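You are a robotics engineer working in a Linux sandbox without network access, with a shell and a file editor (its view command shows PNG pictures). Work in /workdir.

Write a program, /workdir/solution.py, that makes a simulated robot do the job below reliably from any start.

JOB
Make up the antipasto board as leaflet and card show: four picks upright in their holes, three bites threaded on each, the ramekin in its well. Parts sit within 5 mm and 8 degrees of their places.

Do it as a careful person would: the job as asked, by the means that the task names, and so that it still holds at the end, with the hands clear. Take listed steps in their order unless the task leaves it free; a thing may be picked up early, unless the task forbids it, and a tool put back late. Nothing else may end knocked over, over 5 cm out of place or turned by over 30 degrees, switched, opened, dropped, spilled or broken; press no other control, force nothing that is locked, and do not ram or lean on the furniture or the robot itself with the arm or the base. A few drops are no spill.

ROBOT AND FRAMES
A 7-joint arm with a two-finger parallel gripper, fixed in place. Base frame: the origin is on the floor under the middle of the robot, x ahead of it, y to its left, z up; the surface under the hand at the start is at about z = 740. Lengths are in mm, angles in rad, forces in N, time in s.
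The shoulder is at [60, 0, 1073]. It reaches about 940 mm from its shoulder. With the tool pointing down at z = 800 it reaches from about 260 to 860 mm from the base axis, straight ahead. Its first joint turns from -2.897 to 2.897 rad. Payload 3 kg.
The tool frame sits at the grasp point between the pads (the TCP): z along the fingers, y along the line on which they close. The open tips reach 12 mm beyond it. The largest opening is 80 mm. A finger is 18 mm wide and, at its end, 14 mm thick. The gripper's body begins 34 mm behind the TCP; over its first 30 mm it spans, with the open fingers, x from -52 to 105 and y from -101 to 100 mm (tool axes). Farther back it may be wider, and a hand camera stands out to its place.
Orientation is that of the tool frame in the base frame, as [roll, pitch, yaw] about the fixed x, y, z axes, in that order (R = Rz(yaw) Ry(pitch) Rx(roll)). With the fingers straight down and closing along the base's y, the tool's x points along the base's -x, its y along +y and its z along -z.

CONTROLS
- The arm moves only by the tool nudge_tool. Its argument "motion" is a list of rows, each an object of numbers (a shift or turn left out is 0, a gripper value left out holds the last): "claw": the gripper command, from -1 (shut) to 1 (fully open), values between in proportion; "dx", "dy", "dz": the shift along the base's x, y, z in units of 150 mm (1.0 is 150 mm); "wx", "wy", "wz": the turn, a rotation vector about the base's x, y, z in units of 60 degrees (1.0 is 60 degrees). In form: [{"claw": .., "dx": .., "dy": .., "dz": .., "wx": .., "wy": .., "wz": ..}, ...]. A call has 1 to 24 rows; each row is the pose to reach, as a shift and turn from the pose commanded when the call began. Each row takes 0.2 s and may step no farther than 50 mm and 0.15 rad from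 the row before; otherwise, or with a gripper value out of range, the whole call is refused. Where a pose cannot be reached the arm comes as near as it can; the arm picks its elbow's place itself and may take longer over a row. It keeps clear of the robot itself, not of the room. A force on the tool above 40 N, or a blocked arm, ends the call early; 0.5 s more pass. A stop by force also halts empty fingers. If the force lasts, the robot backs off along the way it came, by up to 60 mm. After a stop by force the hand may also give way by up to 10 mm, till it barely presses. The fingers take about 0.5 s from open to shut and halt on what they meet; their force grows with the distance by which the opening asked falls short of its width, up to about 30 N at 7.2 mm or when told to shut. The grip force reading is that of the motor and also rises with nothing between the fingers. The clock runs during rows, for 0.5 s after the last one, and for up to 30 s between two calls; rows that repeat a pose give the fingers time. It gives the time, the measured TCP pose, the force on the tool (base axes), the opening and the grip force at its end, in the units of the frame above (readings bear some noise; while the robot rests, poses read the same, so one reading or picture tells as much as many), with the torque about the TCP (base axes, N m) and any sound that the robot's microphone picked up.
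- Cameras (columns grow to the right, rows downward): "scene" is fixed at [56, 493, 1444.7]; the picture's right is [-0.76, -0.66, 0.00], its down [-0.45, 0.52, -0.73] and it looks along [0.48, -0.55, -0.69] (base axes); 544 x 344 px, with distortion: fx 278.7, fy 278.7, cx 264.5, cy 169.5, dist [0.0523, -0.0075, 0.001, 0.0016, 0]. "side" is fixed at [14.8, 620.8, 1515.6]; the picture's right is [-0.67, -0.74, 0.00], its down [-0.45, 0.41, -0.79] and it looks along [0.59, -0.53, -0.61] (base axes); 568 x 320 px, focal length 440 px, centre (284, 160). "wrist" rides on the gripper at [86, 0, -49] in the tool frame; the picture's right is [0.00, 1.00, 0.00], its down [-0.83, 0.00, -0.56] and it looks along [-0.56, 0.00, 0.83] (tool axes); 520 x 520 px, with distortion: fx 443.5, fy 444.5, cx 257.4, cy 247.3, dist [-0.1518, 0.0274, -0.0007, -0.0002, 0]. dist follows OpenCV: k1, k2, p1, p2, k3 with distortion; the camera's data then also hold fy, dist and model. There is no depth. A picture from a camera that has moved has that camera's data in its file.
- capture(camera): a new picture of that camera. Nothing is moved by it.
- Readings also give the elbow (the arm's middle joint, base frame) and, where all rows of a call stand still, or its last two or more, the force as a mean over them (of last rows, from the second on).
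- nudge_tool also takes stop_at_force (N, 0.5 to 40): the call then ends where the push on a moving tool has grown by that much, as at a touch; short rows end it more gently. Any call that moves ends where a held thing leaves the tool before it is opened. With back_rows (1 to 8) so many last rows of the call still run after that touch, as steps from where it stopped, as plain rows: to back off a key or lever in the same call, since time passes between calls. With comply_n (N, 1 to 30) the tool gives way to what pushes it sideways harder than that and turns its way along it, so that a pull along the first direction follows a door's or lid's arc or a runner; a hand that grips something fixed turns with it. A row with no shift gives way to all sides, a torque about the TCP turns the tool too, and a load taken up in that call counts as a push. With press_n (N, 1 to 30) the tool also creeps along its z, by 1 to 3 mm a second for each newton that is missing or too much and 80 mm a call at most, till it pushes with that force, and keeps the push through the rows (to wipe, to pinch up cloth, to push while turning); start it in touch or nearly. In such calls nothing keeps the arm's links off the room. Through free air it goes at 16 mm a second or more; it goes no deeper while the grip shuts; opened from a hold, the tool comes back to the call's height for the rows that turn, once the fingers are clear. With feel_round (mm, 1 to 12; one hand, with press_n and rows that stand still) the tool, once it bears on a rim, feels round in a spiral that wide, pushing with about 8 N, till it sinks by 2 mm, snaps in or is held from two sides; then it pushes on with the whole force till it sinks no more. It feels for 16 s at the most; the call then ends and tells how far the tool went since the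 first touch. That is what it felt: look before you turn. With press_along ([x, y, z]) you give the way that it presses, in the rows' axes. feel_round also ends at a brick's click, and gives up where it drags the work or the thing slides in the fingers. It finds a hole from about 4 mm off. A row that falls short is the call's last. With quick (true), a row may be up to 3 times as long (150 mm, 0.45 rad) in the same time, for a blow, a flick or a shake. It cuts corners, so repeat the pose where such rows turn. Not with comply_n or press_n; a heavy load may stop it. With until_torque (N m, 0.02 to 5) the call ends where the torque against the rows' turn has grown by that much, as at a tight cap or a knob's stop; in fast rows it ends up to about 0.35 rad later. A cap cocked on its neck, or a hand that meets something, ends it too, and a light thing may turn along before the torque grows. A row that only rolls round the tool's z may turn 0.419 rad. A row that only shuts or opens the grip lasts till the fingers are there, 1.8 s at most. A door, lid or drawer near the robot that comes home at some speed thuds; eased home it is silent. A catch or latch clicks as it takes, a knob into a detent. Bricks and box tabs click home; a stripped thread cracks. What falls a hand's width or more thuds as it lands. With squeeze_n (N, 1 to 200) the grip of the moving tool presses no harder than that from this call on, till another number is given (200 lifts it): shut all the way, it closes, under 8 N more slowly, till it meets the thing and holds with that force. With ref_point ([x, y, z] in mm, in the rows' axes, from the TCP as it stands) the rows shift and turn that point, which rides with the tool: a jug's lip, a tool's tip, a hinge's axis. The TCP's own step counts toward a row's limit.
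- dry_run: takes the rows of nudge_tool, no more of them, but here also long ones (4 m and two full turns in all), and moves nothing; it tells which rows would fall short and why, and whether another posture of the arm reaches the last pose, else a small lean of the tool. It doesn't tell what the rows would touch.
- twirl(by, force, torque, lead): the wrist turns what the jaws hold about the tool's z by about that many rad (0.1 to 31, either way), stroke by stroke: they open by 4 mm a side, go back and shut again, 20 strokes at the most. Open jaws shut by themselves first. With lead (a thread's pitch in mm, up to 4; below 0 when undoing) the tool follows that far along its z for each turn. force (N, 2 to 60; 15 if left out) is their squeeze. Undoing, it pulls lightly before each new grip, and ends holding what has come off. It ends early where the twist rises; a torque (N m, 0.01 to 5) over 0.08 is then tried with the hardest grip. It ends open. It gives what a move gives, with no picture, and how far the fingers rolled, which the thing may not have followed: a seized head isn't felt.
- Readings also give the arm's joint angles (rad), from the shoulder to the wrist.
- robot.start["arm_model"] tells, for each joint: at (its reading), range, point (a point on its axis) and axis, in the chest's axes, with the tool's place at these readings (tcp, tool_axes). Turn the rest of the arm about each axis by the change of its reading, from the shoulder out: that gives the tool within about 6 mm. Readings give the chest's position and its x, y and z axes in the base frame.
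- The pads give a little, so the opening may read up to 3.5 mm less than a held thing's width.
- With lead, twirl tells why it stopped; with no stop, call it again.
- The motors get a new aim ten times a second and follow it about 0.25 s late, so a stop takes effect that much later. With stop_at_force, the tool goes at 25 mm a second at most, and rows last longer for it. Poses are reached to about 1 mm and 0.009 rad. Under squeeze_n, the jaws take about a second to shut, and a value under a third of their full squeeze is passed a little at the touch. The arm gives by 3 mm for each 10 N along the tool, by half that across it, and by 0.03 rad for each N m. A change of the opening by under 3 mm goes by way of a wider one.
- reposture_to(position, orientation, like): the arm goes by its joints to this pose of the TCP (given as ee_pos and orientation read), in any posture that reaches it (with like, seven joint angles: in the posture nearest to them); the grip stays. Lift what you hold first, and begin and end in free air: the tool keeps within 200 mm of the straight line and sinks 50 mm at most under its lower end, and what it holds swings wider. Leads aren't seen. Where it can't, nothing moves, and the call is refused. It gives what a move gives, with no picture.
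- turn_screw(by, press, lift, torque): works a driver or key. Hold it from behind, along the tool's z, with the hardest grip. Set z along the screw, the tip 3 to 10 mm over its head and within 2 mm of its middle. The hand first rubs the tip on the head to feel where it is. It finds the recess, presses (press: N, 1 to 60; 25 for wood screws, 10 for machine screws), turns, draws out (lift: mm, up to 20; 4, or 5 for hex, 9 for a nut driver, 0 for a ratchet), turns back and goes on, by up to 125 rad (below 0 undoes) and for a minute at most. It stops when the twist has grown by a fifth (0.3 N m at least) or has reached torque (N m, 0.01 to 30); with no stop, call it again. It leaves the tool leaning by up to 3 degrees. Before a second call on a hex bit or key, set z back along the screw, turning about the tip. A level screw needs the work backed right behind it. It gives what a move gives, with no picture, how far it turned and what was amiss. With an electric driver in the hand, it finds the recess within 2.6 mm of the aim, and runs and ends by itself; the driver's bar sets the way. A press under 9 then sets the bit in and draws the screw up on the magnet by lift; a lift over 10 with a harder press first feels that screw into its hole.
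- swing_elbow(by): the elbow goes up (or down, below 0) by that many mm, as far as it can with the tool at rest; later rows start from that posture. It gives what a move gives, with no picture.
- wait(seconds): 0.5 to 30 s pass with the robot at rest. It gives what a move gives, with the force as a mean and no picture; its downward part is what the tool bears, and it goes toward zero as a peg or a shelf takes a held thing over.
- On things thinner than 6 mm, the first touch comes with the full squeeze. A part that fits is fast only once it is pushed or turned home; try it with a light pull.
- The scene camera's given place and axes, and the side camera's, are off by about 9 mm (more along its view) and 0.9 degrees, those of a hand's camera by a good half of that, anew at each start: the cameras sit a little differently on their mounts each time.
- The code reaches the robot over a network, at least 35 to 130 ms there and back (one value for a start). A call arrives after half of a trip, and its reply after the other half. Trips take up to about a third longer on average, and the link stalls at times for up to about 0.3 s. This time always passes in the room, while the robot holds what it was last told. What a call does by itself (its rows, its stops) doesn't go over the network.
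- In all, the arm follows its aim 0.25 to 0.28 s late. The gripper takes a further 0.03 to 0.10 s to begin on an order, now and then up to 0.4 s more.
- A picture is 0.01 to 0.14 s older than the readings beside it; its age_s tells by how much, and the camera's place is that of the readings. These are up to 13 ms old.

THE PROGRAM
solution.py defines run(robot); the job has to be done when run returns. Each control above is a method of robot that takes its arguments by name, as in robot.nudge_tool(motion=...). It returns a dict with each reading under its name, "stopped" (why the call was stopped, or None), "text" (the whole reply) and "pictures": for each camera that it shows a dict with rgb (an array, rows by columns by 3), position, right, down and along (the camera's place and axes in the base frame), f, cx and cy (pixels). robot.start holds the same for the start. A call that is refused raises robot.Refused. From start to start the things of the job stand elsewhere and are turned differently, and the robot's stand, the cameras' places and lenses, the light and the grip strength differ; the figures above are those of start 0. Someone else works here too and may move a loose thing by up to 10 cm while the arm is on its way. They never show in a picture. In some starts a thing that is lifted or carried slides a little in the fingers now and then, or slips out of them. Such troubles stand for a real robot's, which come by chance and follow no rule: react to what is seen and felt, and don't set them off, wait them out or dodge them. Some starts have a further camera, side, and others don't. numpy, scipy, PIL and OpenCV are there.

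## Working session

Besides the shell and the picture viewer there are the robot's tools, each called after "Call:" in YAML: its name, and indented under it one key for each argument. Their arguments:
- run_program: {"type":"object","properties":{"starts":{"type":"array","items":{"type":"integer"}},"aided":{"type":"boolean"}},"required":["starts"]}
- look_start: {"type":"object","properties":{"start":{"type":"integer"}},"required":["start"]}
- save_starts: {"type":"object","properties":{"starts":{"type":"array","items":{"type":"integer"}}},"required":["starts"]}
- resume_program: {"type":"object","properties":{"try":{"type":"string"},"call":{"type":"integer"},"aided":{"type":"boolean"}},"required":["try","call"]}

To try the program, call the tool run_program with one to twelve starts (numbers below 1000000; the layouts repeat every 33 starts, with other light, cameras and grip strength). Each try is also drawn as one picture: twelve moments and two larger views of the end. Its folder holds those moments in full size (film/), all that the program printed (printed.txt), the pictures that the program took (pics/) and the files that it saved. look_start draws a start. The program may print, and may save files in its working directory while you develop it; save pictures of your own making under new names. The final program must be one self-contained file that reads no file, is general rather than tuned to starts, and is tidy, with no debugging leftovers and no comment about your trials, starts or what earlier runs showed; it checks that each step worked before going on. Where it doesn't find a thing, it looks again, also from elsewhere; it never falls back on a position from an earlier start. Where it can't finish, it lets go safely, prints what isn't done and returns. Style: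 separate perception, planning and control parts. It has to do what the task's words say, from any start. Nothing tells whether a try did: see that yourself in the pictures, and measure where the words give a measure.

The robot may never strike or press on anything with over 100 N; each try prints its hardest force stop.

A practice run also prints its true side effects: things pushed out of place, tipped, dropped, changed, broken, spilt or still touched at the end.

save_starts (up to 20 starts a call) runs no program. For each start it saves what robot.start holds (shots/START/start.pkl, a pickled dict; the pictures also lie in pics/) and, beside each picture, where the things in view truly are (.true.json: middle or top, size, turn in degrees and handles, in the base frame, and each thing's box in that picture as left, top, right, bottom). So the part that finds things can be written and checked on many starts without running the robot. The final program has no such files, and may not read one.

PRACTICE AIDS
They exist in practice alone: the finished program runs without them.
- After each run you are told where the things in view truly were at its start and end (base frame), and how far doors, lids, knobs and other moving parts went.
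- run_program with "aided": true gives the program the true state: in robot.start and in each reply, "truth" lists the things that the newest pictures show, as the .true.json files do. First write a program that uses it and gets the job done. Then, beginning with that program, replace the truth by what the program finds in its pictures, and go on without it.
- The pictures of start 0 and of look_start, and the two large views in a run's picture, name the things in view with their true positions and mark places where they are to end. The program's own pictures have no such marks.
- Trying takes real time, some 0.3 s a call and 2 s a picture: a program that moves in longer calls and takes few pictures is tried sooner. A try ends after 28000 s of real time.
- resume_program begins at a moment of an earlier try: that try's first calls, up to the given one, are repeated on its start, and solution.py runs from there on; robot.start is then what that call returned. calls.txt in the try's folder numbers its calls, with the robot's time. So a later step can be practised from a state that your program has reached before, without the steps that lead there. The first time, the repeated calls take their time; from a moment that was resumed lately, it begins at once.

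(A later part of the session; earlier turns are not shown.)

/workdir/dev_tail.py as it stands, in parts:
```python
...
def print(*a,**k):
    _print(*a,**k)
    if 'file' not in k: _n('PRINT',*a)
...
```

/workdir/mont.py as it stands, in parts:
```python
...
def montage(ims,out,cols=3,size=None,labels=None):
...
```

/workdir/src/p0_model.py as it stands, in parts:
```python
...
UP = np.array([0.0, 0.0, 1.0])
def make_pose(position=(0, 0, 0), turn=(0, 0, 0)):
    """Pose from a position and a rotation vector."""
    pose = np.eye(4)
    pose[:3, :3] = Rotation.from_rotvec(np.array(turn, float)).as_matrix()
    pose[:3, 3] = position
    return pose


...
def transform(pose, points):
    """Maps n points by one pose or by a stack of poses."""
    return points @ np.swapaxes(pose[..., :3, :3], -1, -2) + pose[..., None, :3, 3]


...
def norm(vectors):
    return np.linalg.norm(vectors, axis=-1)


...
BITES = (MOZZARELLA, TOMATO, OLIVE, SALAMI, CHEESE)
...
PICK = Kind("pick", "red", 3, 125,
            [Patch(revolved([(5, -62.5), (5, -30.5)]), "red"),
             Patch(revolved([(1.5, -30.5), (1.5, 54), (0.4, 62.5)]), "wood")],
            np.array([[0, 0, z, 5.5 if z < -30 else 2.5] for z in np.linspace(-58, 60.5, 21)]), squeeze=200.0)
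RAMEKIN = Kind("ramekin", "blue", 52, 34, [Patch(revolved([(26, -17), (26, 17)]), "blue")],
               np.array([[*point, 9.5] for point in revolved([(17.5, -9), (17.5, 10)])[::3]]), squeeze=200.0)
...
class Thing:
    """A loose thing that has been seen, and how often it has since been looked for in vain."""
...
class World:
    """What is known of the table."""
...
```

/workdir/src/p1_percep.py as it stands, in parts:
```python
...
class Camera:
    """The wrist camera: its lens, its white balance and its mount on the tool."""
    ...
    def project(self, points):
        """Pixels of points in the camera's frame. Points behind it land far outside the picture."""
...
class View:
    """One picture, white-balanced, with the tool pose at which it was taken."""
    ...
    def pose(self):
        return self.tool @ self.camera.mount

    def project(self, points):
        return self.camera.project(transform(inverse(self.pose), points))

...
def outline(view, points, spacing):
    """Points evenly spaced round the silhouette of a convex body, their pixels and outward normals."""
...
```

```bash
cd /workdir; cat src/p4_job.py dev_tail.py dev.py sh.py mont.py
```

```text
# ======================================================================================
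# The job
# ======================================================================================

class Job:
    """Surveys the table, then fills the leaflet's places step by step and checks each."""

    SETBACKS_PER_STEP = 14

    def __init__(self, robot):
        self.arm, self.world = Arm(robot), World()
        self.camera = Camera(robot.start["pictures"]["wrist"], self.arm.pose)
        self.planner = Planner(Kinematics(robot.start), self.camera, self.world)
        self.load = None        # kind of the thing in the fingers and its pose in the tool frame
        self.bearings = []      # directions in which the table lies
        self.searches = 0

    def run(self):
        self.survey()
        for step in self.world.steps:
            self.fill(step)

    # ---- moving and looking

    @property
    def twist(self):
        return polar(self.arm.aim)[3]

    def go(self, goal):
        corners = self.planner.route(self.arm.aim, goal, max(self.arm.opening, self.arm.asked_opening), self.load)
        if corners is None:
            raise Setback("found no free route")
        self.arm.move(corners, *((30.0, 0.11) if self.load else ()))

    def view(self):
        return View(self.camera, self.arm.picture(), self.arm.pose, self.arm.opening)

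    def look_at(self, target, distance, unlike=(), twist=None, tilt=0.0):
        twist = np.clip(self.twist, -1.2, 0.8) if twist is None else twist
        pose = self.planner.view(target, distance, twist, self.arm.asked_opening, unlike, tilt)
        if pose is None:
            raise Setback("found no place to look from")
        self.go(pose)
        return self.view()

    def overview(self, bearing, near=False):
        """A view from high up toward one bearing: of the whole table's depth, or of its near part."""
        pose = from_polar((430, bearing, 1090, 0, 0, -0.5, 0) if near else (400, bearing, 1130, 0, 0, -0.05, 0))
        if self.world.board is None:
            self.arm.move([pose])
        else:
            self.go(pose)
        return self.view()

    # ---- getting to know the table

    def sweep(self):
        """Overviews to both sides for as long as the table goes on."""
        first = float(np.clip(polar(self.arm.aim)[1], -0.9, 1.2))
        views = {first: self.overview(first)}
        for side in (-1, 1) if first < 0.2 else (1, -1):
            bearing = first
            while abs(bearing + 0.48 * side - 0.2) < 1.75:
                ahead = [(*(SHOULDER + r * np.array([np.cos(bearing + side * a), np.sin(bearing + side * a)])), TABLE_Z)
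                         for r in np.arange(480, 720, 15) for a in (0.3, 0.34, 0.38)]
                if not table_goes_on(views[bearing], np.array(ahead)):
                    break
                bearing += 0.48 * side
                views[bearing] = self.overview(bearing)
        self.bearings = sorted(views)
        return list(views.values())

    def survey(self):
        """Finds the furniture, calibrates the camera on the board and lists the loose things."""
        world = self.world
        self.arm.asked_opening = Arm.FULL_OPENING
        views = self.sweep()
        board = find_board(views)
        if board is None:
            views += [self.overview(bearing + 0.24, near=True) for bearing in self.bearings[:-1]]
            board = find_board(views)
        if board is None:
            raise Setback("the board is nowhere to be seen")
        world.board, world.table = board, find_table(views)
        self.map_table(views)
        self.calibrate()
        self.map_table(views)

    def map_table(self, views):
        world = self.world
        world.panels, world.prep = find_panels(views, world.board), find_slab(views, PREP_BODY, PREP_SIZE)
        world.things = []
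        for view in views:
            update_things(world, view)

    def calibrate(self):
        """Views the board from four sides and fits the camera's mount to them."""
        views = []
        for twist, distance, along in ((0.0, 290, 0), (1.3, 210, -50), (-1.2, 210, 50), (-2.5, 250, 0)):
            target = transform(self.world.board, np.array([[along, 0, 0]]))[0]
            views.append(self.look_at(target, distance, views, twist))
        result = calibrate(views, self.world.board)
        if result.share < 0.4:
            raise Setback("the board's holes do not fit their model")
        self.world.board, self.camera.slack = result.pose, 1.5

    def search(self):
        """Looks over the whole table again, each time from other places."""
        self.searches += 1
        offset, near = (0.0, 0.24, -0.12, 0.12)[self.searches // 2 % 4], self.searches % 2 == 1
        for bearing in sorted(self.bearings, reverse=polar(self.arm.aim)[1] > np.mean(self.bearings)):
            update_things(self.world, self.overview(np.clip(bearing + offset, self.bearings[0], self.bearings[-1]), near))

    # ---- one step of the leaflet

    def fill(self, step):
        setbacks = 0
        while not all(slot.filled for slot in step):
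            choices = [(slot, thing) for slot in step if not slot.filled for thing in self.world.things if thing.kind is slot.kind]
            slot, thing = min(choices, default=(None, None), key=lambda choice: (choice[1].failures, choice[1].missed))
            try:
                if thing is None or thing.failures > self.searches + 1:
                    self.search()
                    raise Setback("had to look over the table again")
                thing.failures += 1
                self.pick_up(thing, slot)
                self.put_in(slot)
            except Setback as setback:
                print(f"{slot.label if slot else 'next part'}: {setback}")
                self.recover()
                setbacks += 1
                if setbacks > self.SETBACKS_PER_STEP:
                    raise

    def examine(self, thing):
        """Looks at a thing from two sides. Gives it, or the one of its kind that is now nearest, with the views."""
        views = []
        for attempt in range(5):
            middle = transform(thing.pose, thing.kind.patches[0].points).mean(axis=0) + (25 * UP if thing.kind is PICK else 0)
            view = self.look_at(middle, 185 if thing.kind in BITES else 230, views)
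            update_things(self.world, view)
            seen = [t for t in self.world.things if t.kind is thing.kind and not t.missed and norm(t.position - thing.position) < 130]
            if thing.missed:
                if not seen and thing.missed > 1:
                    break
                thing, views = min(seen, key=lambda t: norm(t.position - thing.position), default=thing), [] if seen else views + [view]
            else:
                views.append(view)
                if len(views) > 1:
                    return thing, views[-2:]
        raise Setback(f"the {thing.kind.name} is not where it was")

    def pick_up(self, thing, slot):
        arm, kind = self.arm, thing.kind
        arm.asked_opening = jaw_opening(kind)
        thing, views = self.examine(thing)
        arm.straighten_elbow()
        result = measure(views, thing)
        if result.share < 0.35:
            raise Setback(f"could not make out how the {kind.name} lies")
        thing.pose = result.pose
        grasp = self.planner.grasp(thing, slot, self.twist)
        if grasp is None:
            raise Setback(f"found no grasp for the {kind.name}")
        self.go(shifted(grasp.tool, 50 * UP))

        patches = standing_patches(kind)
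        check = fit([self.view()], patches, grasp.thing, (2, 2, LOCKED, LOCKED, LOCKED, LOCKED), (10, 5, 3, 2), make_pose(thing.position))
        shift = (check.pose - grasp.thing)[:3, 3]
        if check.share < 0.25 or norm(shift) > 4:
            raise Setback(f"the {kind.name} has moved")
        grasp = Grasp(shifted(grasp.tool, shift / 2), shifted(grasp.thing, shift / 2))
        arm.move([shifted(grasp.tool, 32 * UP)])
        if arm.lower(grasp.tool[2, 3], 4.0, 4.0) > 3.0:
            raise Setback(f"the fingers met something beside the {kind.name}")
        grasp.tool = arm.pose
        arm.set_fingers(0, squeeze_n=kind.squeeze)
        self.world.things.remove(thing)
        if not self.holds(kind):
            raise Setback(f"the fingers shut to {arm.opening:.1f} mm, which is not a {kind.name}")
        if kind is PICK:
            self.world.sockets.append(thing.position)
        self.load = (kind, grasp.held)
        self.check_load(self.view(), 0.3)
        arm.rise(45, 12.0)

    def holds(self, kind):
        return max(1.0, 0.95 * kind.width - 4) < self.arm.opening < kind.width + 2

    def check_load(self, view, slide):
        """Makes sure that the thing is still held and measures how it sits in the fingers."""
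        kind, held = self.load
        if not self.holds(kind):
            raise Setback(f"the {kind.name} slipped out of the fingers")
        result = measure_held(view, kind, held, slide, 0.02)
        if result.share > 0.3:
            self.load = (kind, inverse(view.tool) @ result.pose)

    def check_board(self, view):
        """Makes sure that the board is where it was."""
        result = fit([view], board_patches(self.world), self.world.board, level_spread(3, 0.02), (8, 4, 2))
        if result.tried > 60 and (result.share < 0.25 or norm((result.pose - self.world.board)[:3, 3]) > 3):
            raise Setback("the board has moved")

    def put_in(self, slot):
        """Carries the held thing over its place, works it in, lets go and checks it."""
        arm, kind = self.arm, slot.kind
        seat = self.planner.placing(slot, self.load[1])
        if seat is None:
            raise Setback(f"cannot reach the place with the {kind.name} held like this")
        goal = seat @ self.load[1]
        bottom = goal[2, 3] - kind.height / 2
        mouth = self.world.board[2, 3] + (PICK_TIP if kind in BITES else 0) - bottom
        self.go(shifted(seat, (self.world.board[2, 3] + PICK_TIP + 18 - bottom) * UP))
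        view = self.view()
        self.check_load(view, 2.0)
        self.check_board(view)
        self.work_in(kind, goal, mouth)
        arm.set_fingers(jaw_opening(kind))
        self.load, slot.filled = None, True
        arm.rise(self.world.board[2, 3] + PICK_TIP + 45 - arm.aim[2, 3])
        if not self.in_place(slot, self.view()) and not self.in_place(slot, self.look_at((self.world.board @ slot.pose)[:3, 3], 230, tilt=-0.2)):
            slot.filled = False
            raise Setback("it did not end in its place")

    def work_in(self, kind, goal, mouth):
        """Lowers the held thing by `mouth` into its goal, trying round about where it meets the rim."""
        arm = self.arm
        pitch = 3.0 if kind in BITES else 1.0
        ring = [(np.cos(a), np.sin(a)) for a in np.array([0, 3, 1, 4, 2, 5]) * np.pi / 3]
        for offset in [(0, 0)] * 2 + ring + [(1.9 * y, 1.9 * x) for x, y in ring]:
            seat = shifted(goal @ inverse(self.load[1]), pitch * np.append(offset, 0))
            arm.move([shifted(seat, (mouth + 7) * UP)], 25.0)
            floor = seat[2, 3] - (0 if kind in BITES else 2)
            left = arm.lower(floor, 4.0, 2.0)
            if left > 3 and left < mouth + 1:
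                left = arm.lower(floor, 9.0, 1.5)
            if not self.holds(kind):
                raise Setback(f"the {kind.name} slipped out of the fingers")
            if left < mouth - 9:
                return
            arm.rise(6)
            self.check_load(self.view(), 1.0)
        raise Setback(f"the {kind.name} would not go in")

    def in_place(self, slot, view):
        pose = self.world.board @ slot.pose
        spread = (1.5, 1.5, 4, 0.02, 0.02, 0.3 if slot.kind.square else LOCKED)
        result = fit([view], standing_patches(slot.kind, HOLE_DEPTH), pose, spread, (8, 4, 2))
        return result.share > 0.25 and norm((result.pose - pose)[:3, 3]) < 4

    def recover(self):
        """Gets the hand empty and clear after a setback."""
        arm = self.arm
        arm.forget_aim()
        if self.load and self.holds(self.load[0]):
            raise Setback("still holding")
        self.load = None
        arm.set_fingers(max(arm.opening + 12, arm.asked_opening))
        if arm.aim[2, 3] < 920:
            arm.rise(920 - arm.aim[2, 3])

    def report(self):
        missing = [slot.label for slot in self.world.slots if not slot.filled]
        print("Not done: " + ", ".join(missing) if missing else "The board is made up.")


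def run(robot):
    job = Job(robot)
    try:
        job.run()
    except Setback as setback:
        print(f"Giving up: {setback}")
    job.report()


import pickle as _pk, sys as _sys, traceback as _tb, time as _tm
_run=run; _LOG=[]; _NOTE=open('trace.txt','w')
def _n(*a):
    print(*a,file=_NOTE); _NOTE.flush()
def _tag():
    f=_sys._getframe(2); names=[]; extra={}
    while f:
        if type(f.f_locals.get('self')).__name__=='Job':
            names.append(f.f_code.co_name); job=f.f_locals['self']
            for k in ('slot','thing'):
                o=f.f_locals.get(k)
                if o is not None and k not in extra and hasattr(o,'kind'): extra[k]=(getattr(o,'label',''),o.kind.name,o.pose.copy())
            extra['load']=job.load and (job.load[0].name,job.load[1].copy()); extra['mount']=job.camera.mount.copy(); extra['board']=job.world.board
            extra['filled']=[s.filled for s in job.world.slots]; extra['prep']=job.world.prep; extra['panels']=job.world.panels; extra['table']=job.world.table
            extra['things']=[(t.kind.name,t.pose.copy(),t.missed) for t in job.world.things]
        f=f.f_back
    return '<'.join(n for n in names if n not in ('run','fill','view')),extra
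class _Proxy:
    def __init__(s,r): s._r=r; s.start=r.start; s.Refused=r.Refused; s.last=r.start; s.n=0; s.pics=0
    def __getattr__(s,name):
        def call(**kw):
            r=getattr(s._r,name)(**kw); s.n+=1; tag,extra=_tag()
            if name=='capture':
                s.pics+=1; pic=dict(r['pictures'][kw['camera']]); pic['png']=cv2.imencode('.png',pic.pop('rgb'))[1]
                last={k:v for k,v in s.last.items() if k not in('pictures','truth','text')}
                _LOG.append(dict(tag=tag,n=s.n,cam=kw['camera'],pic=pic,p=np.array(last['ee_pos']),R=Rotation.from_euler('xyz',last['orientation']).as_matrix(),truth=r.get('truth'),last=last,**extra))
                nm=extra.get('load') and extra['load'][0]
                tr=[t for t in r.get('truth') or [] if nm and nm in t['name'] and 'board' not in t['name'] and (nm!='olive' or 'ramekin' not in t['name'])]
                msg=''
                if tr:
                    T=make_pose(last['ee_pos'],Rotation.from_euler('xyz',last['orientation']).as_rotvec()); t=min(tr,key=lambda t:norm(t['centre']-(T@extra['load'][1])[:3,3]))
                    msg='TRUE held %s tilt %s'%(np.round(transform(inverse(T),np.array([t['centre']]))[0],1),t['tilt'])
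                _n(s.n,'pic',len(_LOG)-1,tag,msg)
            else:
                s.last=r; k={a:b for a,b in kw.items() if a!='motion'}
                _n(s.n,'t%.0f'%r['time_s'],name[:5],len(kw.get('motion',[])),k or '',tag,r['ee_pos'],'op',r['opening'],'F',r['wrist_force'],'q',np.round(r['joint angles'],1).tolist(),('STOP '+str(r['stopped'])[:110]) if r['stopped'] else '')
            return r
        return call
def _wrap(name,show):
    f=globals()[name]
    def g(*a,**k):
        r=f(*a,**k); _n('   ',name,show(r,*a,**k)); return r
    globals()[name]=g
_fs=lambda r:'%s tilt %.0f share %.2f/%d'%(np.round(r.pose[:3,3],1),np.degrees(tilt_of(r.pose)),r.share,r.tried)
_fit=fit
def fit(views,patches,pose,*a,**k):
    r=_fit(views,patches,pose,*a,**k); who=_sys._getframe(1).f_code.co_name
    if who in ('pick_up','check_board','in_place','confirm'): _n('    fit',who,'d',np.round((r.pose-pose)[:3,3],1),_fs(r))
    return r
_wrap('measure',lambda r,v,t,*a:t.kind.name+' '+_fs(r))
_wrap('calibrate',lambda r,v,b:_fs(r)+' mount %s'%np.round(v[0].camera.mount[:3,3],1))
_wrap('measure_held',lambda r,v,k,h,*a:'%s was %s now %s turn %s share %.2f/%d'%(k.name,np.round(h[:3,3],1),np.round((inverse(v.tool)@r.pose)[:3,3],1),np.round(np.degrees(turn_between(h,inverse(v.tool)@r.pose)),1),r.share,r.tried))
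_print=print
def print(*a,**k):
    _print(*a,**k)
    if 'file' not in k: _n('PRINT',*a)
def run(robot):
    t0=_tm.time(); p=_Proxy(robot)
    try: _run(p)
    except Exception: print(_tb.format_exc()[-900:])
    finally:
        _n('real %.0f s'%(_tm.time()-t0))
        if 'truth' in robot.start: _LOG.insert(len(_LOG),dict(cam='start',truth=robot.start['truth']))
        _pk.dump(_LOG,open('log.pkl','wb')); _pk.dump({k:v for k,v in robot.start.items()},open('start.pkl','wb'))
import pickle,glob,numpy as np,cv2,time,sys
from mont import montage
exec(''.join(open(f).read() for f in sorted(glob.glob('/workdir/src/p*.py'))))
np.set_printoptions(precision=2,suppress=True,linewidth=200)
def T_of(l):
    T=np.eye(4); T[:3,:3]=l['R']; T[:3,3]=l['p']; return T
def load(run):
    L=[l for l in pickle.load(open(f'runs/{run}/log.pkl','rb')) if l['cam']=='wrist']
    s=int(run.split('start')[1])
    try: S=pickle.load(open(f'shots/{s}/start.pkl','rb')); cam=Camera(S['pictures']['wrist'],make_pose(S['ee_pos'],Rotation.from_euler('xyz',S['orientation']).as_rotvec()))
    except FileNotFoundError: cam=Camera(L[0]['pic'],T_of(L[0]))
    return L,cam,[View(cam,l['pic']['rgb'],T_of(l),l['last'].get('opening',80)) for l in L]
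def canvas(v,z=1,gain=1.5):
    im=(v.rgb[:,:,::-1]*gain*(0.6+0.4*v.free[...,None])).clip(0,255).astype(np.uint8); return cv2.resize(im,None,fx=z,fy=z,interpolation=cv2.INTER_CUBIC)
def draw(im,v,patches,pose,z=1,col=(0,255,255),sp=4):
    for p in patches:
        P=transform(pose,p.points); s=v.pose[:3,3]-P.mean(0)
        if p.facing and p.facing*pose[:3,2]@s<0.1*norm(s): continue
        for u in outline(v,P,sp)[1]:
            if abs(u).max()<2000: cv2.circle(im,(int((u[0]+.5)*z),int((u[1]+.5)*z)),0 if z<2 else 1,col,-1)
import pickle,sys
from mont import montage
ims,lab=pickle.load(open('v/ims.pkl','rb'))
idx=eval(sys.argv[1]) if sys.argv[1]!='all' else range(len(ims))
idx=[i for i in idx if i<len(ims)]
montage([ims[i] for i in idx],'v/m.png',int(sys.argv[2]),int(sys.argv[3]) if len(sys.argv)>3 else None,[lab[i] for i in idx])
import sys,pickle,cv2,numpy as np
def montage(ims,out,cols=3,size=None,labels=None):
    h=max(i.shape[0] for i in ims); w=max(i.shape[1] for i in ims)
    o=[]
    for k,i in enumerate(ims):
        c=np.zeros((h,w,3),np.uint8); c[:i.shape[0],:i.shape[1]]=i
        if size: c=cv2.resize(c,(size,int(size*h/w)),interpolation=cv2.INTER_AREA if size<w else cv2.INTER_CUBIC)
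        cv2.putText(c,str(labels[k] if labels else k),(4,20),0,0.6,(0,255,255),2); o.append(c)
    while len(o)%cols: o.append(np.zeros_like(o[0]))
    cv2.imwrite(out,np.vstack([np.hstack(o[r:r+cols]) for r in range(0,len(o),cols)]))
if __name__=='__main__':
    L=pickle.load(open(sys.argv[1]+'/log.pkl','rb'))
    idx=eval(sys.argv[2]) if len(sys.argv)>2 and sys.argv[2]!='all' else range(len(L))
    montage([L[i]['pic']['rgb'][:,:,::-1] for i in idx],'v/m.png',int(sys.argv[3]) if len(sys.argv)>3 else 4,int(sys.argv[4]) if len(sys.argv)>4 else None,[f"{i} {L[i]['tag']}" for i in idx])
```

```bash
cd /workdir; ls runs | tail -4; ls runs/010_start14; grep -c . runs/010_start14/trace.txt; cut -c1-190 runs/010_start14/trace.txt | sed -n 1,75p
```

```text
008_start9
009_start14
010_start0
010_start14
calls.txt
film
film.png
log.pkl
pics
printed.txt
solution.py
start.pkl
trace.txt
492
1 t3 nudge 9  overview<sweep<survey [386.6, -230.0, 1129.8] op 80.0 F [-0.3, -0.5, 0.2] q [-0.3, -0.5, -0.3, 2.4, -0.1, 1.3, 0.1] 
2 pic 0 overview<sweep<survey 
3 t5 nudge 8  overview<sweep<survey [243.0, -355.5, 1129.8] op 80.0 F [0.0, 0.2, 0.1] q [-0.5, -0.5, -0.5, 2.4, -0.2, 1.3, 0.2] 
4 pic 1 overview<sweep<survey 
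5 t9 nudge 15  overview<sweep<survey [456.6, -52.5, 1129.5] op 80.0 F [0.4, -0.4, 0.1] q [-0.0, -0.5, -0.1, 2.4, -0.0, 1.3, 0.0] 
6 pic 2 overview<sweep<survey 
7 t11 nudge 8  overview<sweep<survey [436.9, 135.0, 1131.0] op 80.0 F [1.5, -1.2, 0.7] q [0.2, -0.5, 0.1, 2.4, 0.0, 1.3, -0.1] 
8 pic 3 overview<sweep<survey 
9 t13 nudge 8  overview<sweep<survey [331.0, 293.8, 1132.0] op 80.0 F [-0.3, -0.6, 0.0] q [0.5, -0.5, 0.3, 2.4, 0.1, 1.3, -0.1] 
10 pic 4 overview<sweep<survey 
11 t16 nudge 8  overview<sweep<survey [164.7, 385.2, 1130.3] op 80.0 F [-0.5, 0.6, 0.0] q [0.7, -0.5, 0.5, 2.4, 0.2, 1.3, -0.2] 
12 pic 5 overview<sweep<survey 
13 t32 nudge 20  go<look_at<calibrate<survey [501.7, 102.5, 963.3] op 80.0 F [-0.2, 0.2, 0.7] q [0.1, -0.1, 0.1, 2.5, 0.0, 0.7, -0.1] 
14 pic 6 look_at<calibrate<survey 
15 t36 nudge 16  go<look_at<calibrate<survey [556.8, 100.1, 895.7] op 80.0 F [-0.2, -0.1, -0.7] q [0.1, 0.2, 0.1, 2.4, -0.0, 0.6, 1.3] 
16 pic 7 look_at<calibrate<survey 
17 t42 nudge 24  go<look_at<calibrate<survey [576.8, 135.9, 896.5] op 80.0 F [-0.7, -0.7, 0.1] q [-0.1, 0.2, 0.3, 2.3, -0.1, 0.6, -1.0] 
18 t44 nudge 7  go<look_at<calibrate<survey [578.9, 139.6, 896.3] op 80.0 F [-0.3, 0.3, -0.6] q [-0.1, 0.3, 0.4, 2.3, -0.1, 0.7, -1.2] 
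19 pic 8 look_at<calibrate<survey 
20 t48 nudge 17  go<look_at<calibrate<survey [629.4, 108.3, 929.8] op 80.0 F [-0.8, 0.7, 0.4] q [-0.3, 0.3, 0.5, 2.1, -0.2, 0.8, -2.5] 
21 pic 9 look_at<calibrate<survey 
    calibrate [569.4 116.5 772. ] tilt 0 share 0.91/612 mount [ 92.8  -1.8 -51.2]
22 t61 nudge 17  go<look_at<examine<pick_up [549.2, 288.1, 929.8] op 16.0 F [0.0, 0.0, -0.4] q [0.1, 0.3, 0.5, 2.1, -0.2, 0.8, -1.2] 
23 pic 10 look_at<examine<pick_up 
24 t66 nudge 17  go<look_at<examine<pick_up [509.3, 304.9, 930.5] op 16.0 F [-0.6, -0.2, 0.3] q [0.2, 0.2, 0.4, 2.2, -0.1, 0.7, 0.1] 
25 pic 11 look_at<examine<pick_up 
    measure pick [540.5 322.5 812.7] tilt 0 share 0.91/189
26 t68 nudge 3  go<pick_up [540.7, 322.4, 907.8] op 16.0 F [0.1, 0.0, -1.1] q [0.3, 0.3, 0.3, 2.1, -0.2, 0.7, 0.2] 
27 pic 12 pick_up 
    fit pick_up d [ 0.1 -0.2  0. ] [540.6 322.3 812.7] tilt 0 share 0.89/107
28 t70 nudge 2  pick_up [541.7, 322.2, 888.6] op 16.0 F [-0.6, -0.8, 0.4] q [0.3, 0.4, 0.3, 2.1, -0.2, 0.7, 0.2] 
29 t72 nudge 8 {'stop_at_force': 4.0} pick_up [540.6, 322.0, 857.3] op 16.0 F [0.0, 0.0, 0.2] q [0.3, 0.4, 0.3, 2.1, -0.2, 0.6, 0.2] 
30 t73 nudge 2 {'squeeze_n': 200.0} pick_up [540.7, 322.0, 857.4] op 2.8 F [-0.6, 0.5, -0.2] q [0.3, 0.4, 0.3, 2.1, -0.2, 0.6, 0.2] 
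31 pic 13 pick_up TRUE held [-0.4 -0.1 44.4] tilt 0
    measure_held pick was [-0.3  0.  44.6] now [-0.8  0.1 44.6] turn [-0.2 -0.4  0. ] share 0.83/124
32 t75 nudge 7  pick_up [541.2, 322.1, 901.7] op 2.8 F [0.5, 0.3, -0.7] q [0.3, 0.3, 0.3, 2.1, -0.2, 0.7, 0.2] 
33 t80 nudge 20  go<put_in [559.3, -8.1, 1004.4] op 2.8 F [0.2, -0.4, 0.3] q [-0.1, -0.1, 0.1, 2.3, 0.0, 0.9, 0.1] 
34 pic 14 put_in TRUE held [-0.4  0.2 45.4] tilt 1
    measure_held pick was [-0.8  0.1 44.6] now [-2.   0.2 47. ] turn [-0.  -0.9  0. ] share 0.93/121
    fit check_board d [-0.2  0.   0. ] [569.2 116.6 772. ] tilt 0 share 0.84/295
35 t82 nudge 8  work_in<put_in [558.2, -8.9, 888.3] op 2.0 F [0.2, 0.7, 0.4] q [-0.1, 0.2, 0.1, 2.4, -0.0, 0.6, 0.1] 
36 t84 nudge 14 {'stop_at_force': 4.0} work_in<put_in [558.0, -7.9, 879.1] op 2.0 F [-0.3, 0.4, -0.3] q [-0.1, 0.2, 0.1, 2.4, -0.0, 0.6, 0.1] STOP stopped in row 7: the force on the tool cha
37 t86 nudge 12 {'stop_at_force': 9.0} work_in<put_in [558.5, -7.9, 879.1] op 2.0 F [0.2, -0.9, 1.0] q [-0.1, 0.2, 0.1, 2.4, -0.0, 0.6, 0.1] STOP stopped in row 4: the force on the tool chan
38 t86 nudge 2  work_in<put_in [558.5, -8.1, 885.2] op 2.0 F [-0.2, 0.0, -0.2] q [-0.1, 0.2, 0.1, 2.4, -0.0, 0.6, 0.1] 
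39 pic 15 work_in<put_in TRUE held [-0.5  0.1 45.2] tilt 1
    measure_held pick was [-2.   0.2 47. ] now [-1.8  0.2 47.3] turn [0.  0.3 0. ] share 0.67/121
40 t88 nudge 2  work_in<put_in [558.5, -8.2, 888.2] op 2.0 F [1.1, 0.3, -0.5] q [-0.1, 0.2, 0.1, 2.4, -0.0, 0.6, 0.1] 
41 t90 nudge 14 {'stop_at_force': 4.0} work_in<put_in [559.0, -8.0, 879.4] op 2.1 F [0.5, -0.4, 0.2] q [-0.1, 0.2, 0.1, 2.4, -0.0, 0.6, 0.1] STOP stopped in row 7: the force on the tool chan
42 t91 nudge 12 {'stop_at_force': 9.0} work_in<put_in [559.5, -8.0, 879.3] op 2.1 F [-0.2, 0.0, 1.6] q [-0.1, 0.2, 0.1, 2.4, -0.0, 0.6, 0.1] STOP stopped in row 4: the force on the tool chan
43 t92 nudge 2  work_in<put_in [559.0, -7.7, 885.2] op 2.1 F [-0.7, 0.1, -0.4] q [-0.1, 0.2, 0.1, 2.4, -0.0, 0.6, 0.1] 
44 pic 16 work_in<put_in TRUE held [-0.1 -0.3 45.2] tilt 2
    measure_held pick was [-1.8  0.2 47.3] now [-1.6  0.1 47.4] turn [ 0.   0.4 -0. ] share 0.66/122
45 t93 nudge 2  work_in<put_in [560.0, -7.4, 889.6] op 2.1 F [0.5, 0.4, 1.0] q [-0.1, 0.2, 0.1, 2.4, -0.0, 0.6, 0.1] 
46 t95 nudge 14 {'stop_at_force': 4.0} work_in<put_in [559.5, -7.7, 879.4] op 2.1 F [0.0, 0.4, 0.3] q [-0.1, 0.2, 0.1, 2.4, -0.0, 0.6, 0.1] STOP stopped in row 7: the force on the tool chang
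47 t97 nudge 12 {'stop_at_force': 9.0} work_in<put_in [560.0, -7.7, 879.3] op 2.1 F [0.3, 0.5, 0.9] q [-0.1, 0.2, 0.1, 2.4, -0.0, 0.6, 0.1] STOP stopped in row 5: the force on the tool chang
48 t98 nudge 2  work_in<put_in [560.1, -7.5, 884.8] op 2.1 F [0.2, -0.6, -0.1] q [-0.1, 0.2, 0.1, 2.4, -0.0, 0.6, 0.1] 
49 pic 17 work_in<put_in TRUE held [ 0.4 -0.4 44.8] tilt 2
    measure_held pick was [-1.6  0.1 47.4] now [-1.2  0.1 47.4] turn [-0.   0.6 -0. ] share 0.67/123
50 t99 nudge 2  work_in<put_in [558.3, -8.0, 888.7] op 2.1 F [0.0, 0.0, -0.8] q [-0.1, 0.2, 0.1, 2.4, -0.0, 0.6, 0.1] 
51 t101 nudge 14 {'stop_at_force': 4.0} work_in<put_in [557.8, -7.2, 879.3] op 2.1 F [0.5, -0.3, 0.7] q [-0.1, 0.2, 0.1, 2.4, -0.0, 0.6, 0.1] STOP stopped in row 7: the force on the tool cha
52 t102 nudge 12 {'stop_at_force': 9.0} work_in<put_in [558.0, -7.8, 879.2] op 2.1 F [-0.1, -0.5, 0.5] q [-0.1, 0.2, 0.1, 2.4, -0.0, 0.6, 0.1] STOP stopped in row 4: the force on the tool ch
53 t103 nudge 2  work_in<put_in [557.4, -7.6, 884.7] op 2.1 F [-0.1, -0.9, -0.6] q [-0.1, 0.2, 0.1, 2.4, -0.0, 0.6, 0.1] 
54 pic 18 work_in<put_in TRUE held [ 1.1 -0.5 44.7] tilt 2
    measure_held pick was [-1.2  0.1 47.4] now [-0.8  0.2 47.4] turn [-0.   0.6  0. ] share 0.69/125
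55 t104 nudge 2  work_in<put_in [559.5, -6.6, 889.4] op 2.1 F [0.1, 0.3, 0.2] q [-0.1, 0.2, 0.1, 2.4, -0.0, 0.6, 0.1] 
56 t106 nudge 14 {'stop_at_force': 4.0} work_in<put_in [559.7, -7.9, 879.2] op 2.1 F [0.6, 1.0, 0.8] q [-0.1, 0.2, 0.1, 2.4, -0.0, 0.6, 0.1] STOP stopped in row 7: the force on the tool chan
57 t108 nudge 12 {'stop_at_force': 9.0} work_in<put_in [560.5, -7.8, 879.2] op 2.1 F [-0.6, 0.2, 1.4] q [-0.1, 0.2, 0.1, 2.4, -0.0, 0.6, 0.1] STOP stopped in row 5: the force on the tool cha
58 t109 nudge 2  work_in<put_in [559.2, -7.7, 884.9] op 2.1 F [-0.2, 1.5, 0.3] q [-0.1, 0.2, 0.1, 2.4, -0.0, 0.6, 0.1] 
59 pic 19 work_in<put_in TRUE held [ 1.4 -0.3 44.9] tilt 2
    measure_held pick was [-0.8  0.2 47.4] now [-0.3  0.2 47.5] turn [-0.   0.5 -0. ] share 0.67/125
60 t110 nudge 2  work_in<put_in [558.4, -9.4, 887.7] op 2.1 F [-0.5, -0.6, -0.6] q [-0.1, 0.2, 0.1, 2.4, -0.0, 0.6, 0.1] 
61 t112 nudge 14 {'stop_at_force': 4.0} work_in<put_in [558.6, -8.3, 879.3] op 2.1 F [0.7, -0.5, 0.1] q [-0.1, 0.2, 0.1, 2.4, -0.0, 0.5, 0.1] STOP stopped in row 6: the force on the tool cha
62 t114 nudge 12 {'stop_at_force': 9.0} work_in<put_in [558.9, -8.5, 879.2] op 2.1 F [0.5, 0.2, 1.2] q [-0.1, 0.2, 0.1, 2.4, -0.0, 0.5, 0.1] STOP stopped in row 5: the force on the tool chan
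63 t115 nudge 2  work_in<put_in [558.7, -8.6, 884.8] op 2.1 F [0.9, 0.6, -0.2] q [-0.1, 0.2, 0.1, 2.4, -0.0, 0.6, 0.1] 
64 pic 20 work_in<put_in TRUE held [ 1.3 -0.3 44.8] tilt 2
```

```bash
cd /workdir; for r in 010_start14 010_start0; do echo == $r; grep -E "^    |PRINT|STOP|TRUE|real" runs/$r/trace.txt | cut -c1-170 | sed 's/ op .*STOP/ STOP/' | sed -n 1,200p | grep -E "in_place|PRINT|real|calib"; done
```

```text
== 010_start14
    calibrate [569.4 116.5 772. ] tilt 0 share 0.91/612 mount [ 92.8  -1.8 -51.2]
    fit in_place d [0.2 0.4 0.3] [560.1  -7.7 816.8] tilt 0 share 0.54/99
    fit in_place d [-0.1 -0.2  0.8] [564.2  49.6 817.3] tilt 1 share 0.57/96
    fit in_place d [-0.2  0.1  0.7] [568.5 107.6 817.2] tilt 1 share 0.53/93
    fit in_place d [-0.  -0.2  0.4] [573.1 165.2 816.9] tilt 1 share 0.54/98
    fit in_place d [-2.1 -0.1  5.9] [557.8  -8.2 804.4] tilt 1 share 0.88/71
    fit in_place d [-1.5 -0.4  2.1] [558.4  -8.5 800.6] tilt 0 share 0.79/61
    fit in_place d [ 2.   1.7 -1.1] [566.3  51.4 792.9] tilt 0 share 0.26/76
    fit in_place d [-1.4 -0.6  6.4] [567.3 106.9 804.9] tilt 1 share 0.91/74
    fit in_place d [-0.3 -0.5  2.2] [568.4 107.1 800.7] tilt 1 share 0.68/60
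    fit in_place d [ 3.7  1.7 -7.4] [576.8 167.1 786.6] tilt 1 share 0.51/78
    fit in_place d [ 2.7  1.2 -5.2] [575.8 166.6 788.8] tilt 0 share 0.49/69
PRINT salami on pick 4: it did not end in its place
PRINT next part: had to look over the table again
PRINT next part: had to look over the table again
PRINT next part: had to look over the table again
PRINT salami on pick 4: the salami is not where it was
PRINT next part: had to look over the table again
PRINT salami on pick 4: the salami is not where it was
PRINT next part: had to look over the table again
PRINT salami on pick 4: the salami is not where it was
PRINT salami on pick 4: the salami is not where it was
PRINT next part: had to look over the table again
PRINT salami on pick 4: the salami is not where it was
PRINT next part: had to look over the table again
PRINT salami on pick 4: the salami is not where it was
PRINT salami on pick 4: the salami is not where it was
PRINT Giving up: the salami is not where it was
PRINT Not done: salami on pick 4, tomato on pick 1, cheese on pick 2, tomato on pick 3, cheese on pick 4, olive on pick 1, olive on pick 2, olive on pick 3, olive on pick
real 772 s
== 010_start0
    calibrate [686.  152.2 772. ] tilt 0 share 0.89/587 mount [ 89.1   4.4 -57.9]
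    fit in_place d [0.  0.4 0. ] [705.   29.  816.5] tilt 0 share 0.52/90
    fit in_place d [-0.2 -0.1  0.7] [696.   85.8 817.2] tilt 0 share 0.58/89
    fit in_place d [0.2 0.4 1.1] [687.6 143.7 817.6] tilt 0 share 0.56/92
    fit in_place d [ 0.1 -0.   0.6] [678.6 200.6 817.1] tilt 1 share 0.54/90
    fit in_place d [-1.6 -0.   6.1] [703.4  28.6 804.6] tilt 1 share 0.91/73
    fit in_place d [-1.5 -0.4  2.6] [703.5  28.2 801.1] tilt 1 share 0.76/59
    fit in_place d [-0.4 -3.1  2.9] [695.8  82.8 796.9] tilt 0 share 0.08/81
    fit in_place d [-0.3 -0.5 -1.1] [695.9  85.5 792.9] tilt 0 share 0.12/69
PRINT salami on pick 2: it did not end in its place
    fit in_place d [ 1.7 -0.4  2.8] [697.9  85.6 796.8] tilt 0 share 0.32/81
    fit in_place d [-2.1  0.1  5.6] [685.3 143.4 804.1] tilt 1 share 0.89/76
    fit in_place d [-1.5 -0.1  2.6] [685.8 143.2 801.1] tilt 1 share 0.72/60
PRINT next part: had to look over the table again
PRINT next part: had to look over the table again
PRINT next part: had to look over the table again
PRINT next part: had to look over the table again
PRINT next part: had to look over the table again
PRINT next part: had to look over the table again
PRINT next part: had to look over the table again
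PRINT next part: had to look over the table again
PRINT next part: had to look over the table again
PRINT next part: had to look over the table again
PRINT next part: had to look over the table again
PRINT next part: had to look over the table again
PRINT next part: had to look over the table again
PRINT next part: had to look over the table again
PRINT Giving up: had to look over the table again
PRINT Not done: salami on pick 4, tomato on pick 1, cheese on pick 2, tomato on pick 3, cheese on pick 4, olive on pick 1, olive on pick 2, olive on pick 3, olive on pick
real 658 s
```

```bash
cd /workdir; cat > dev.py <<'EOF'
import pickle,glob,numpy as np,cv2,time,sys
from mont import montage
exec(''.join(open(f).read() for f in sorted(glob.glob('/workdir/src/p*.py'))))
np.set_printoptions(precision=2,suppress=True,linewidth=200)
KINDS={k.name:k for k in BITES+(PICK,RAMEKIN)}
def T_of(l):
    T=np.eye(4); T[:3,:3]=l['R']; T[:3,3]=l['p']; return T
class Run:
    def __init__(s,run):
        A=pickle.load(open(f'runs/{run}/log.pkl','rb')); s.L=[l for l in A if l['cam']=='wrist']; s.truth0=next((l['truth'] for l in A if l['cam']=='start'),None)
        S=s.S=pickle.load(open(f'runs/{run}/start.pkl','rb')); s.cam=Camera(S['pictures']['wrist'],make_pose(S['ee_pos'],Rotation.from_euler('xyz',S['orientation']).as_rotvec()))
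        s.nominal=s.cam.mount.copy(); s.cam.mount=s.L[-1]['mount'].copy(); s.cam.slack=1.5
    def view(s,i):
        l=s.L[i]; return View(s.cam,cv2.imdecode(l['pic']['png'],1),T_of(l),l['last'].get('opening',80))
    def world(s,i):
        l=s.L[i]; w=World(); w.board,w.prep,w.panels,w.table=l['board'],l['prep'],l['panels'],l['table']
        for sl,f in zip(w.slots,l['filled']): sl.filled=f
        w.things=[Thing(KINDS[n],p.copy(),m) for n,p,m in l['things']]; return w
    def find(s,word): return [i for i,l in enumerate(s.L) if word in l['tag']]
def canvas(v,z=1,gain=1.5):
    im=(v.rgb[:,:,::-1]*gain*(0.6+0.4*v.free[...,None])).clip(0,255).astype(np.uint8); return cv2.resize(im,None,fx=z,fy=z,interpolation=cv2.INTER_CUBIC)
def draw(im,v,patches,pose,z=1,col=(0,255,255),sp=4):
    for p in patches:
        P=transform(pose,p.points); s=v.pose[:3,3]-P.mean(0)
        if p.facing and p.facing*pose[:3,2]@s<0.1*norm(s): continue
        for u in outline(v,P,sp)[1]:
            if abs(u).max()<2000: cv2.circle(im,(int((u[0]+.5)*z),int((u[1]+.5)*z)),0 if z<2 else 1,col,-1)
def crop(im,v,pt,half,z=1):
    u=(v.project(np.array([pt],float))[0]*z).astype(int); p=cv2.copyMakeBorder(im,*[half*z]*4,cv2.BORDER_CONSTANT); u=np.clip(u,0,im.shape[0]-1); return p[u[1]:u[1]+2*half*z,u[0]:u[0]+2*half*z]
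EOF
grep -E "^    |PRINT|STOP|TRUE" runs/010_start14/trace.txt | sed -E 's/ op .*STOP.*/ STOP/; s/nudge [0-9]+ //; s/\{.stop_at_force.: //' | cut -c1-120 | sed -n 28,125p | grep -v "9.0}"
```

```text
    measure_held pick was [-0.8  0.2 47.4] now [-0.3  0.2 47.5] turn [-0.   0.5 -0. ] share 0.67/125
61 t112 4.0} work_in<put_in [558.6, -8.3, 879.3] STOP
64 pic 20 work_in<put_in TRUE held [ 1.3 -0.3 44.8] tilt 2
    measure_held pick was [-0.3  0.2 47.5] now [-0.2  0.2 47.6] turn [0.  0.3 0. ] share 0.66/126
66 t118 4.0} work_in<put_in [558.1, -7.2, 879.1] STOP
69 pic 21 work_in<put_in TRUE held [ 2.1  0.4 45.2] tilt 2
    measure_held pick was [-0.2  0.2 47.6] now [-0.1  0.2 47.7] turn [ 0.   0.3 -0. ] share 0.66/126
71 t124 4.0} work_in<put_in [558.8, -8.9, 879.1] STOP
74 pic 22 work_in<put_in TRUE held [ 1.8 -0.3 44.9] tilt 2
    measure_held pick was [-0.1  0.2 47.7] now [ 0.4  0.2 47.7] turn [-0.   0.6 -0. ] share 0.68/128
76 t129 4.0} work_in<put_in [558.7, -6.3, 879.1] STOP
79 pic 23 work_in<put_in TRUE held [ 2.9 -0.1 45. ] tilt 2
    measure_held pick was [ 0.4  0.2 47.7] now [ 0.8  0.1 47.6] turn [0.1 0.5 0. ] share 0.68/129
81 t135 4.0} work_in<put_in [558.8, -9.8, 879.3] STOP
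84 pic 24 work_in<put_in TRUE held [ 3.2 -0.  44.2] tilt 2
    measure_held pick was [ 0.8  0.1 47.6] now [ 1.2  0.2 47.5] turn [-0.1  0.6 -0. ] share 0.69/129
86 t141 4.0} work_in<put_in [561.1, -7.6, 877.6] STOP
    fit in_place d [0.2 0.4 0.3] [560.1  -7.7 816.8] tilt 0 share 0.54/99
    measure pick [551.5 401.9 812.6] tilt 0 share 0.82/189
    fit pick_up d [-0.1 -0.5  0. ] [551.4 401.4 812.6] tilt 0 share 0.77/107
100 pic 29 pick_up TRUE held [ 0.3  0.1 44.6] tilt 0
    measure_held pick was [-0.3  0.  45. ] now [-0.5  0.1 44.9] turn [-0.1 -0.4  0. ] share 0.74/124
104 pic 30 put_in TRUE held [-0.   0.1 44.6] tilt 0
    measure_held pick was [-0.5  0.1 44.9] now [-1.3  0.1 46.8] turn [-0.  -0.9 -0. ] share 0.91/122
    fit check_board d [0.3 0.4 0. ] [569.7 117.  772. ] tilt 0 share 0.79/385
106 t176 4.0} work_in<put_in [563.7, 50.2, 879.6] STOP
109 pic 31 work_in<put_in TRUE held [-0.   0.4 45.6] tilt 2
    measure_held pick was [-1.3  0.1 46.8] now [-0.6  0.1 46.8] turn [ 0.   0.6 -0. ] share 0.66/124
111 t182 4.0} work_in<put_in [563.4, 49.7, 879.6] STOP
114 pic 32 work_in<put_in TRUE held [ 1.7  0.3 44.6] tilt 3
    measure_held pick was [-0.6  0.1 46.8] now [ 0.6  0.1 46.8] turn [-0.  1. -0.] share 0.64/126
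116 t188 4.0} work_in<put_in [565.7, 49.9, 877.7] STOP
    fit in_place d [-0.1 -0.2  0.8] [564.2  49.6 817.3] tilt 1 share 0.57/96
    measure pick [545.9 362.  812.6] tilt 0 share 0.90/189
    fit pick_up d [-0.4  0.2  0. ] [545.5 362.2 812.6] tilt 0 share 0.88/108
131 pic 37 pick_up TRUE held [ 0.4  0.2 44.2] tilt 0
    measure_held pick was [ 0.1  0.  44.9] now [-0.4  0.1 44.9] turn [-0.1 -0.6  0. ] share 0.80/124
135 pic 38 put_in TRUE held [ 0.3 -0.3 44.5] tilt 0
    measure_held pick was [-0.4  0.1 44.9] now [-1.2  0.1 46.5] turn [-0. -1.  0.] share 0.89/122
    fit check_board d [ 0.2 -0.1  0. ] [569.6 116.5 772. ] tilt 0 share 0.74/478
137 t223 4.0} work_in<put_in [568.9, 107.1, 879.2] STOP
    fit in_place d [-0.2  0.1  0.7] [568.5 107.6 817.2] tilt 1 share 0.53/93
    measure pick [556.1 441.4 812.7] tilt 0 share 0.89/190
    fit pick_up d [ 0.3 -0.4  0. ] [556.4 441.  812.7] tilt 0 share 0.90/109
152 pic 43 pick_up TRUE held [-0.1 -0.4 44.8] tilt 0
    measure_held pick was [-0.1  0.  45.2] now [-0.4  0.1 45.1] turn [-0.2 -0.4 -0. ] share 0.78/124
156 pic 44 put_in TRUE held [-0.3 -0.2 44.7] tilt 1
    measure_held pick was [-0.4  0.1 45.1] now [-1.2  0.1 46.8] turn [ 0.  -0.8  0. ] share 0.86/122
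    fit check_board d [0.5 0.3 0. ] [569.9 116.8 772. ] tilt 0 share 0.73/392
158 t259 4.0} work_in<put_in [572.6, 166.0, 879.7] STOP
161 pic 45 work_in<put_in TRUE held [ 0.2 -0.4 45. ] tilt 2
    measure_held pick was [-1.2  0.1 46.8] now [-0.7  0.1 47.1] turn [0.1 0.3 0. ] share 0.65/123
163 t265 4.0} work_in<put_in [572.8, 165.5, 879.5] STOP
166 pic 46 work_in<put_in TRUE held [ 1.3  0.3 45.3] tilt 2
    measure_held pick was [-0.7  0.1 47.1] now [-0.2  0.1 47. ] turn [ 0.   0.5 -0. ] share 0.65/125
168 t271 4.0} work_in<put_in [573.8, 165.2, 879.2] STOP
171 pic 47 work_in<put_in TRUE held [ 1.6  0.1 44.7] tilt 2
    measure_held pick was [-0.2  0.1 47. ] now [ 0.3  0.1 47. ] turn [-0.   0.6 -0. ] share 0.64/126
173 t276 4.0} work_in<put_in [573.4, 165.7, 879.5] STOP
176 pic 48 work_in<put_in TRUE held [ 2.  -0.3 44.8] tilt 2
    measure_held pick was [ 0.3  0.1 47. ] now [ 0.6  0.1 46.8] turn [-0.   0.4 -0. ] share 0.64/126
178 t282 4.0} work_in<put_in [574.0, 165.8, 877.8] STOP
    fit in_place d [-0.  -0.2  0.4] [573.1 165.2 816.9] tilt 1 share 0.54/98
    measure mozzarella [ 572.1 -191.9  763.8] tilt 0 share 0.76/155
    fit pick_up d [-0.1 -0.2  0. ] [ 572.  -192.1  763.8] tilt 0 share 0.66/101
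193 pic 53 pick_up TRUE held [-0.1  0.   2.8] tilt 0
    measure_held mozzarella was [0.1 0.  2.3] now [1.5 0.  1.9] turn [-0.  -0.6  0. ] share 0.58/89
196 pic 54 put_in TRUE held [ 0.  -0.2  3.2] tilt 1
    measure_held mozzarella was [1.5 0.  1.9] now [ 2.4 -0.   1.4] turn [ 0.  -0.8 -0. ] share 0.62/90
    fit check_board d [-0.1  0.1  0. ] [569.3 116.7 772. ] tilt 0 share 0.58/391
    fit in_place d [-2.1 -0.1  5.9] [557.8  -8.2 804.4] tilt 1 share 0.88/71
    fit in_place d [-1.5 -0.4  2.1] [558.4  -8.5 800.6] tilt 0 share 0.79/61
    measure salami [ 407.8 -248.3  747.2] tilt 0 share 0.49/178
    fit pick_up d [1.1 0.1 0. ] [ 408.9 -248.3  747.2] tilt 0 share 0.43/113
213 pic 60 pick_up TRUE held [ 1.6 -0.7  7.6] tilt 0
    measure_held salami was [0.5 0.  8.2] now [-1.8  0.   9.1] turn [-0.   1.2 -0. ] share 0.59/109
217 pic 61 put_in TRUE held [ 1.6 -0.   7.5] tilt 1
    measure_held salami was [-1.8  0.   9.1] now [-3.5  0.  10.2] turn [-0.1 -1.3 -0. ] share 0.66/108
    fit check_board d [0.1 0.3 0. ] [569.4 116.9 772. ] tilt 0 share 0.56/609
219 t357 4.0} work_in<put_in [563.9, 49.1, 894.0] STOP
    fit in_place d [ 2.   1.7 -1.1] [566.3  51.4 792.9] tilt 0 share 0.26/76
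    measure mozzarella [ 701.  -301.9  764.1] tilt 0 share 0.69/154
    fit pick_up d [-0.1  0.7  0. ] [ 700.8 -301.2  764.1] tilt 0 share 0.64/104
233 pic 66 pick_up TRUE held [ 0.8 -0.1  4.2] tilt 0
    measure_held mozzarella was [1.3 0.  3.2] now [ 2.7 -0.   2.7] turn [ 0.1 -1.4 -0. ] share 0.64/95
237 pic 67 put_in TRUE held [ 1.  -0.4  4.3] tilt 1
```

```bash
cd /workdir; cat > t4.py <<'EOF'
from dev import *
r=Run('010_start14')
print(r.L[14]['truth'][:3])
ims=[];lab=[]
for i in (14,54,61,55,62,63):
    v=r.view(i); l=r.L[i]; im=canvas(v,2,1.3)
    if l['load']:
        k=KINDS[l['load'][0]]; pose=v.tool@l['load'][1]
        t=min([t for t in l['truth'] if k.name in t['name']],key=lambda t:norm(t['centre']-pose[:3,3])); pose[:3,3]=t['centre']
        pose[:3,:3]=np.eye(3)
    else:
        k=KINDS[l['slot'][1]]; pose=l['board']@l['slot'][2]
    draw(im,v,k.patches,pose,2,sp=8)
    ims.append(crop(im,v,pose[:3,3]-(25*UP if k is PICK else 0),120,2)); lab.append(f"{i} {l['tag'][:14]}")
montage(ims,'v/m.png',3,None,lab)
EOF
python3 t4.py
```

```text
[{'name': 'antipasto board', 'centre': [569.0, 117.0, 756.0], 'size': [320.0, 119.0, 32.0], 'yaw': 86.0, 'tilt': 0, 'foot_top_z': [740.0, 772.0]}, {'name': 'cocktail pick', 'centre': [556.0, 441.0, 812.0], 'size': [10.0, 10.0, 125.0], 'yaw': -98.0, 'tilt': 0, 'foot_top_z': [750.0, 875.0]}, {'name': 'cocktail pick', 'centre': [551.0, 402.0, 812.0], 'size': [10.0, 10.0, 125.0], 'yaw': -98.0, 'tilt': 0, 'foot_top_z': [750.0, 875.0]}]
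```

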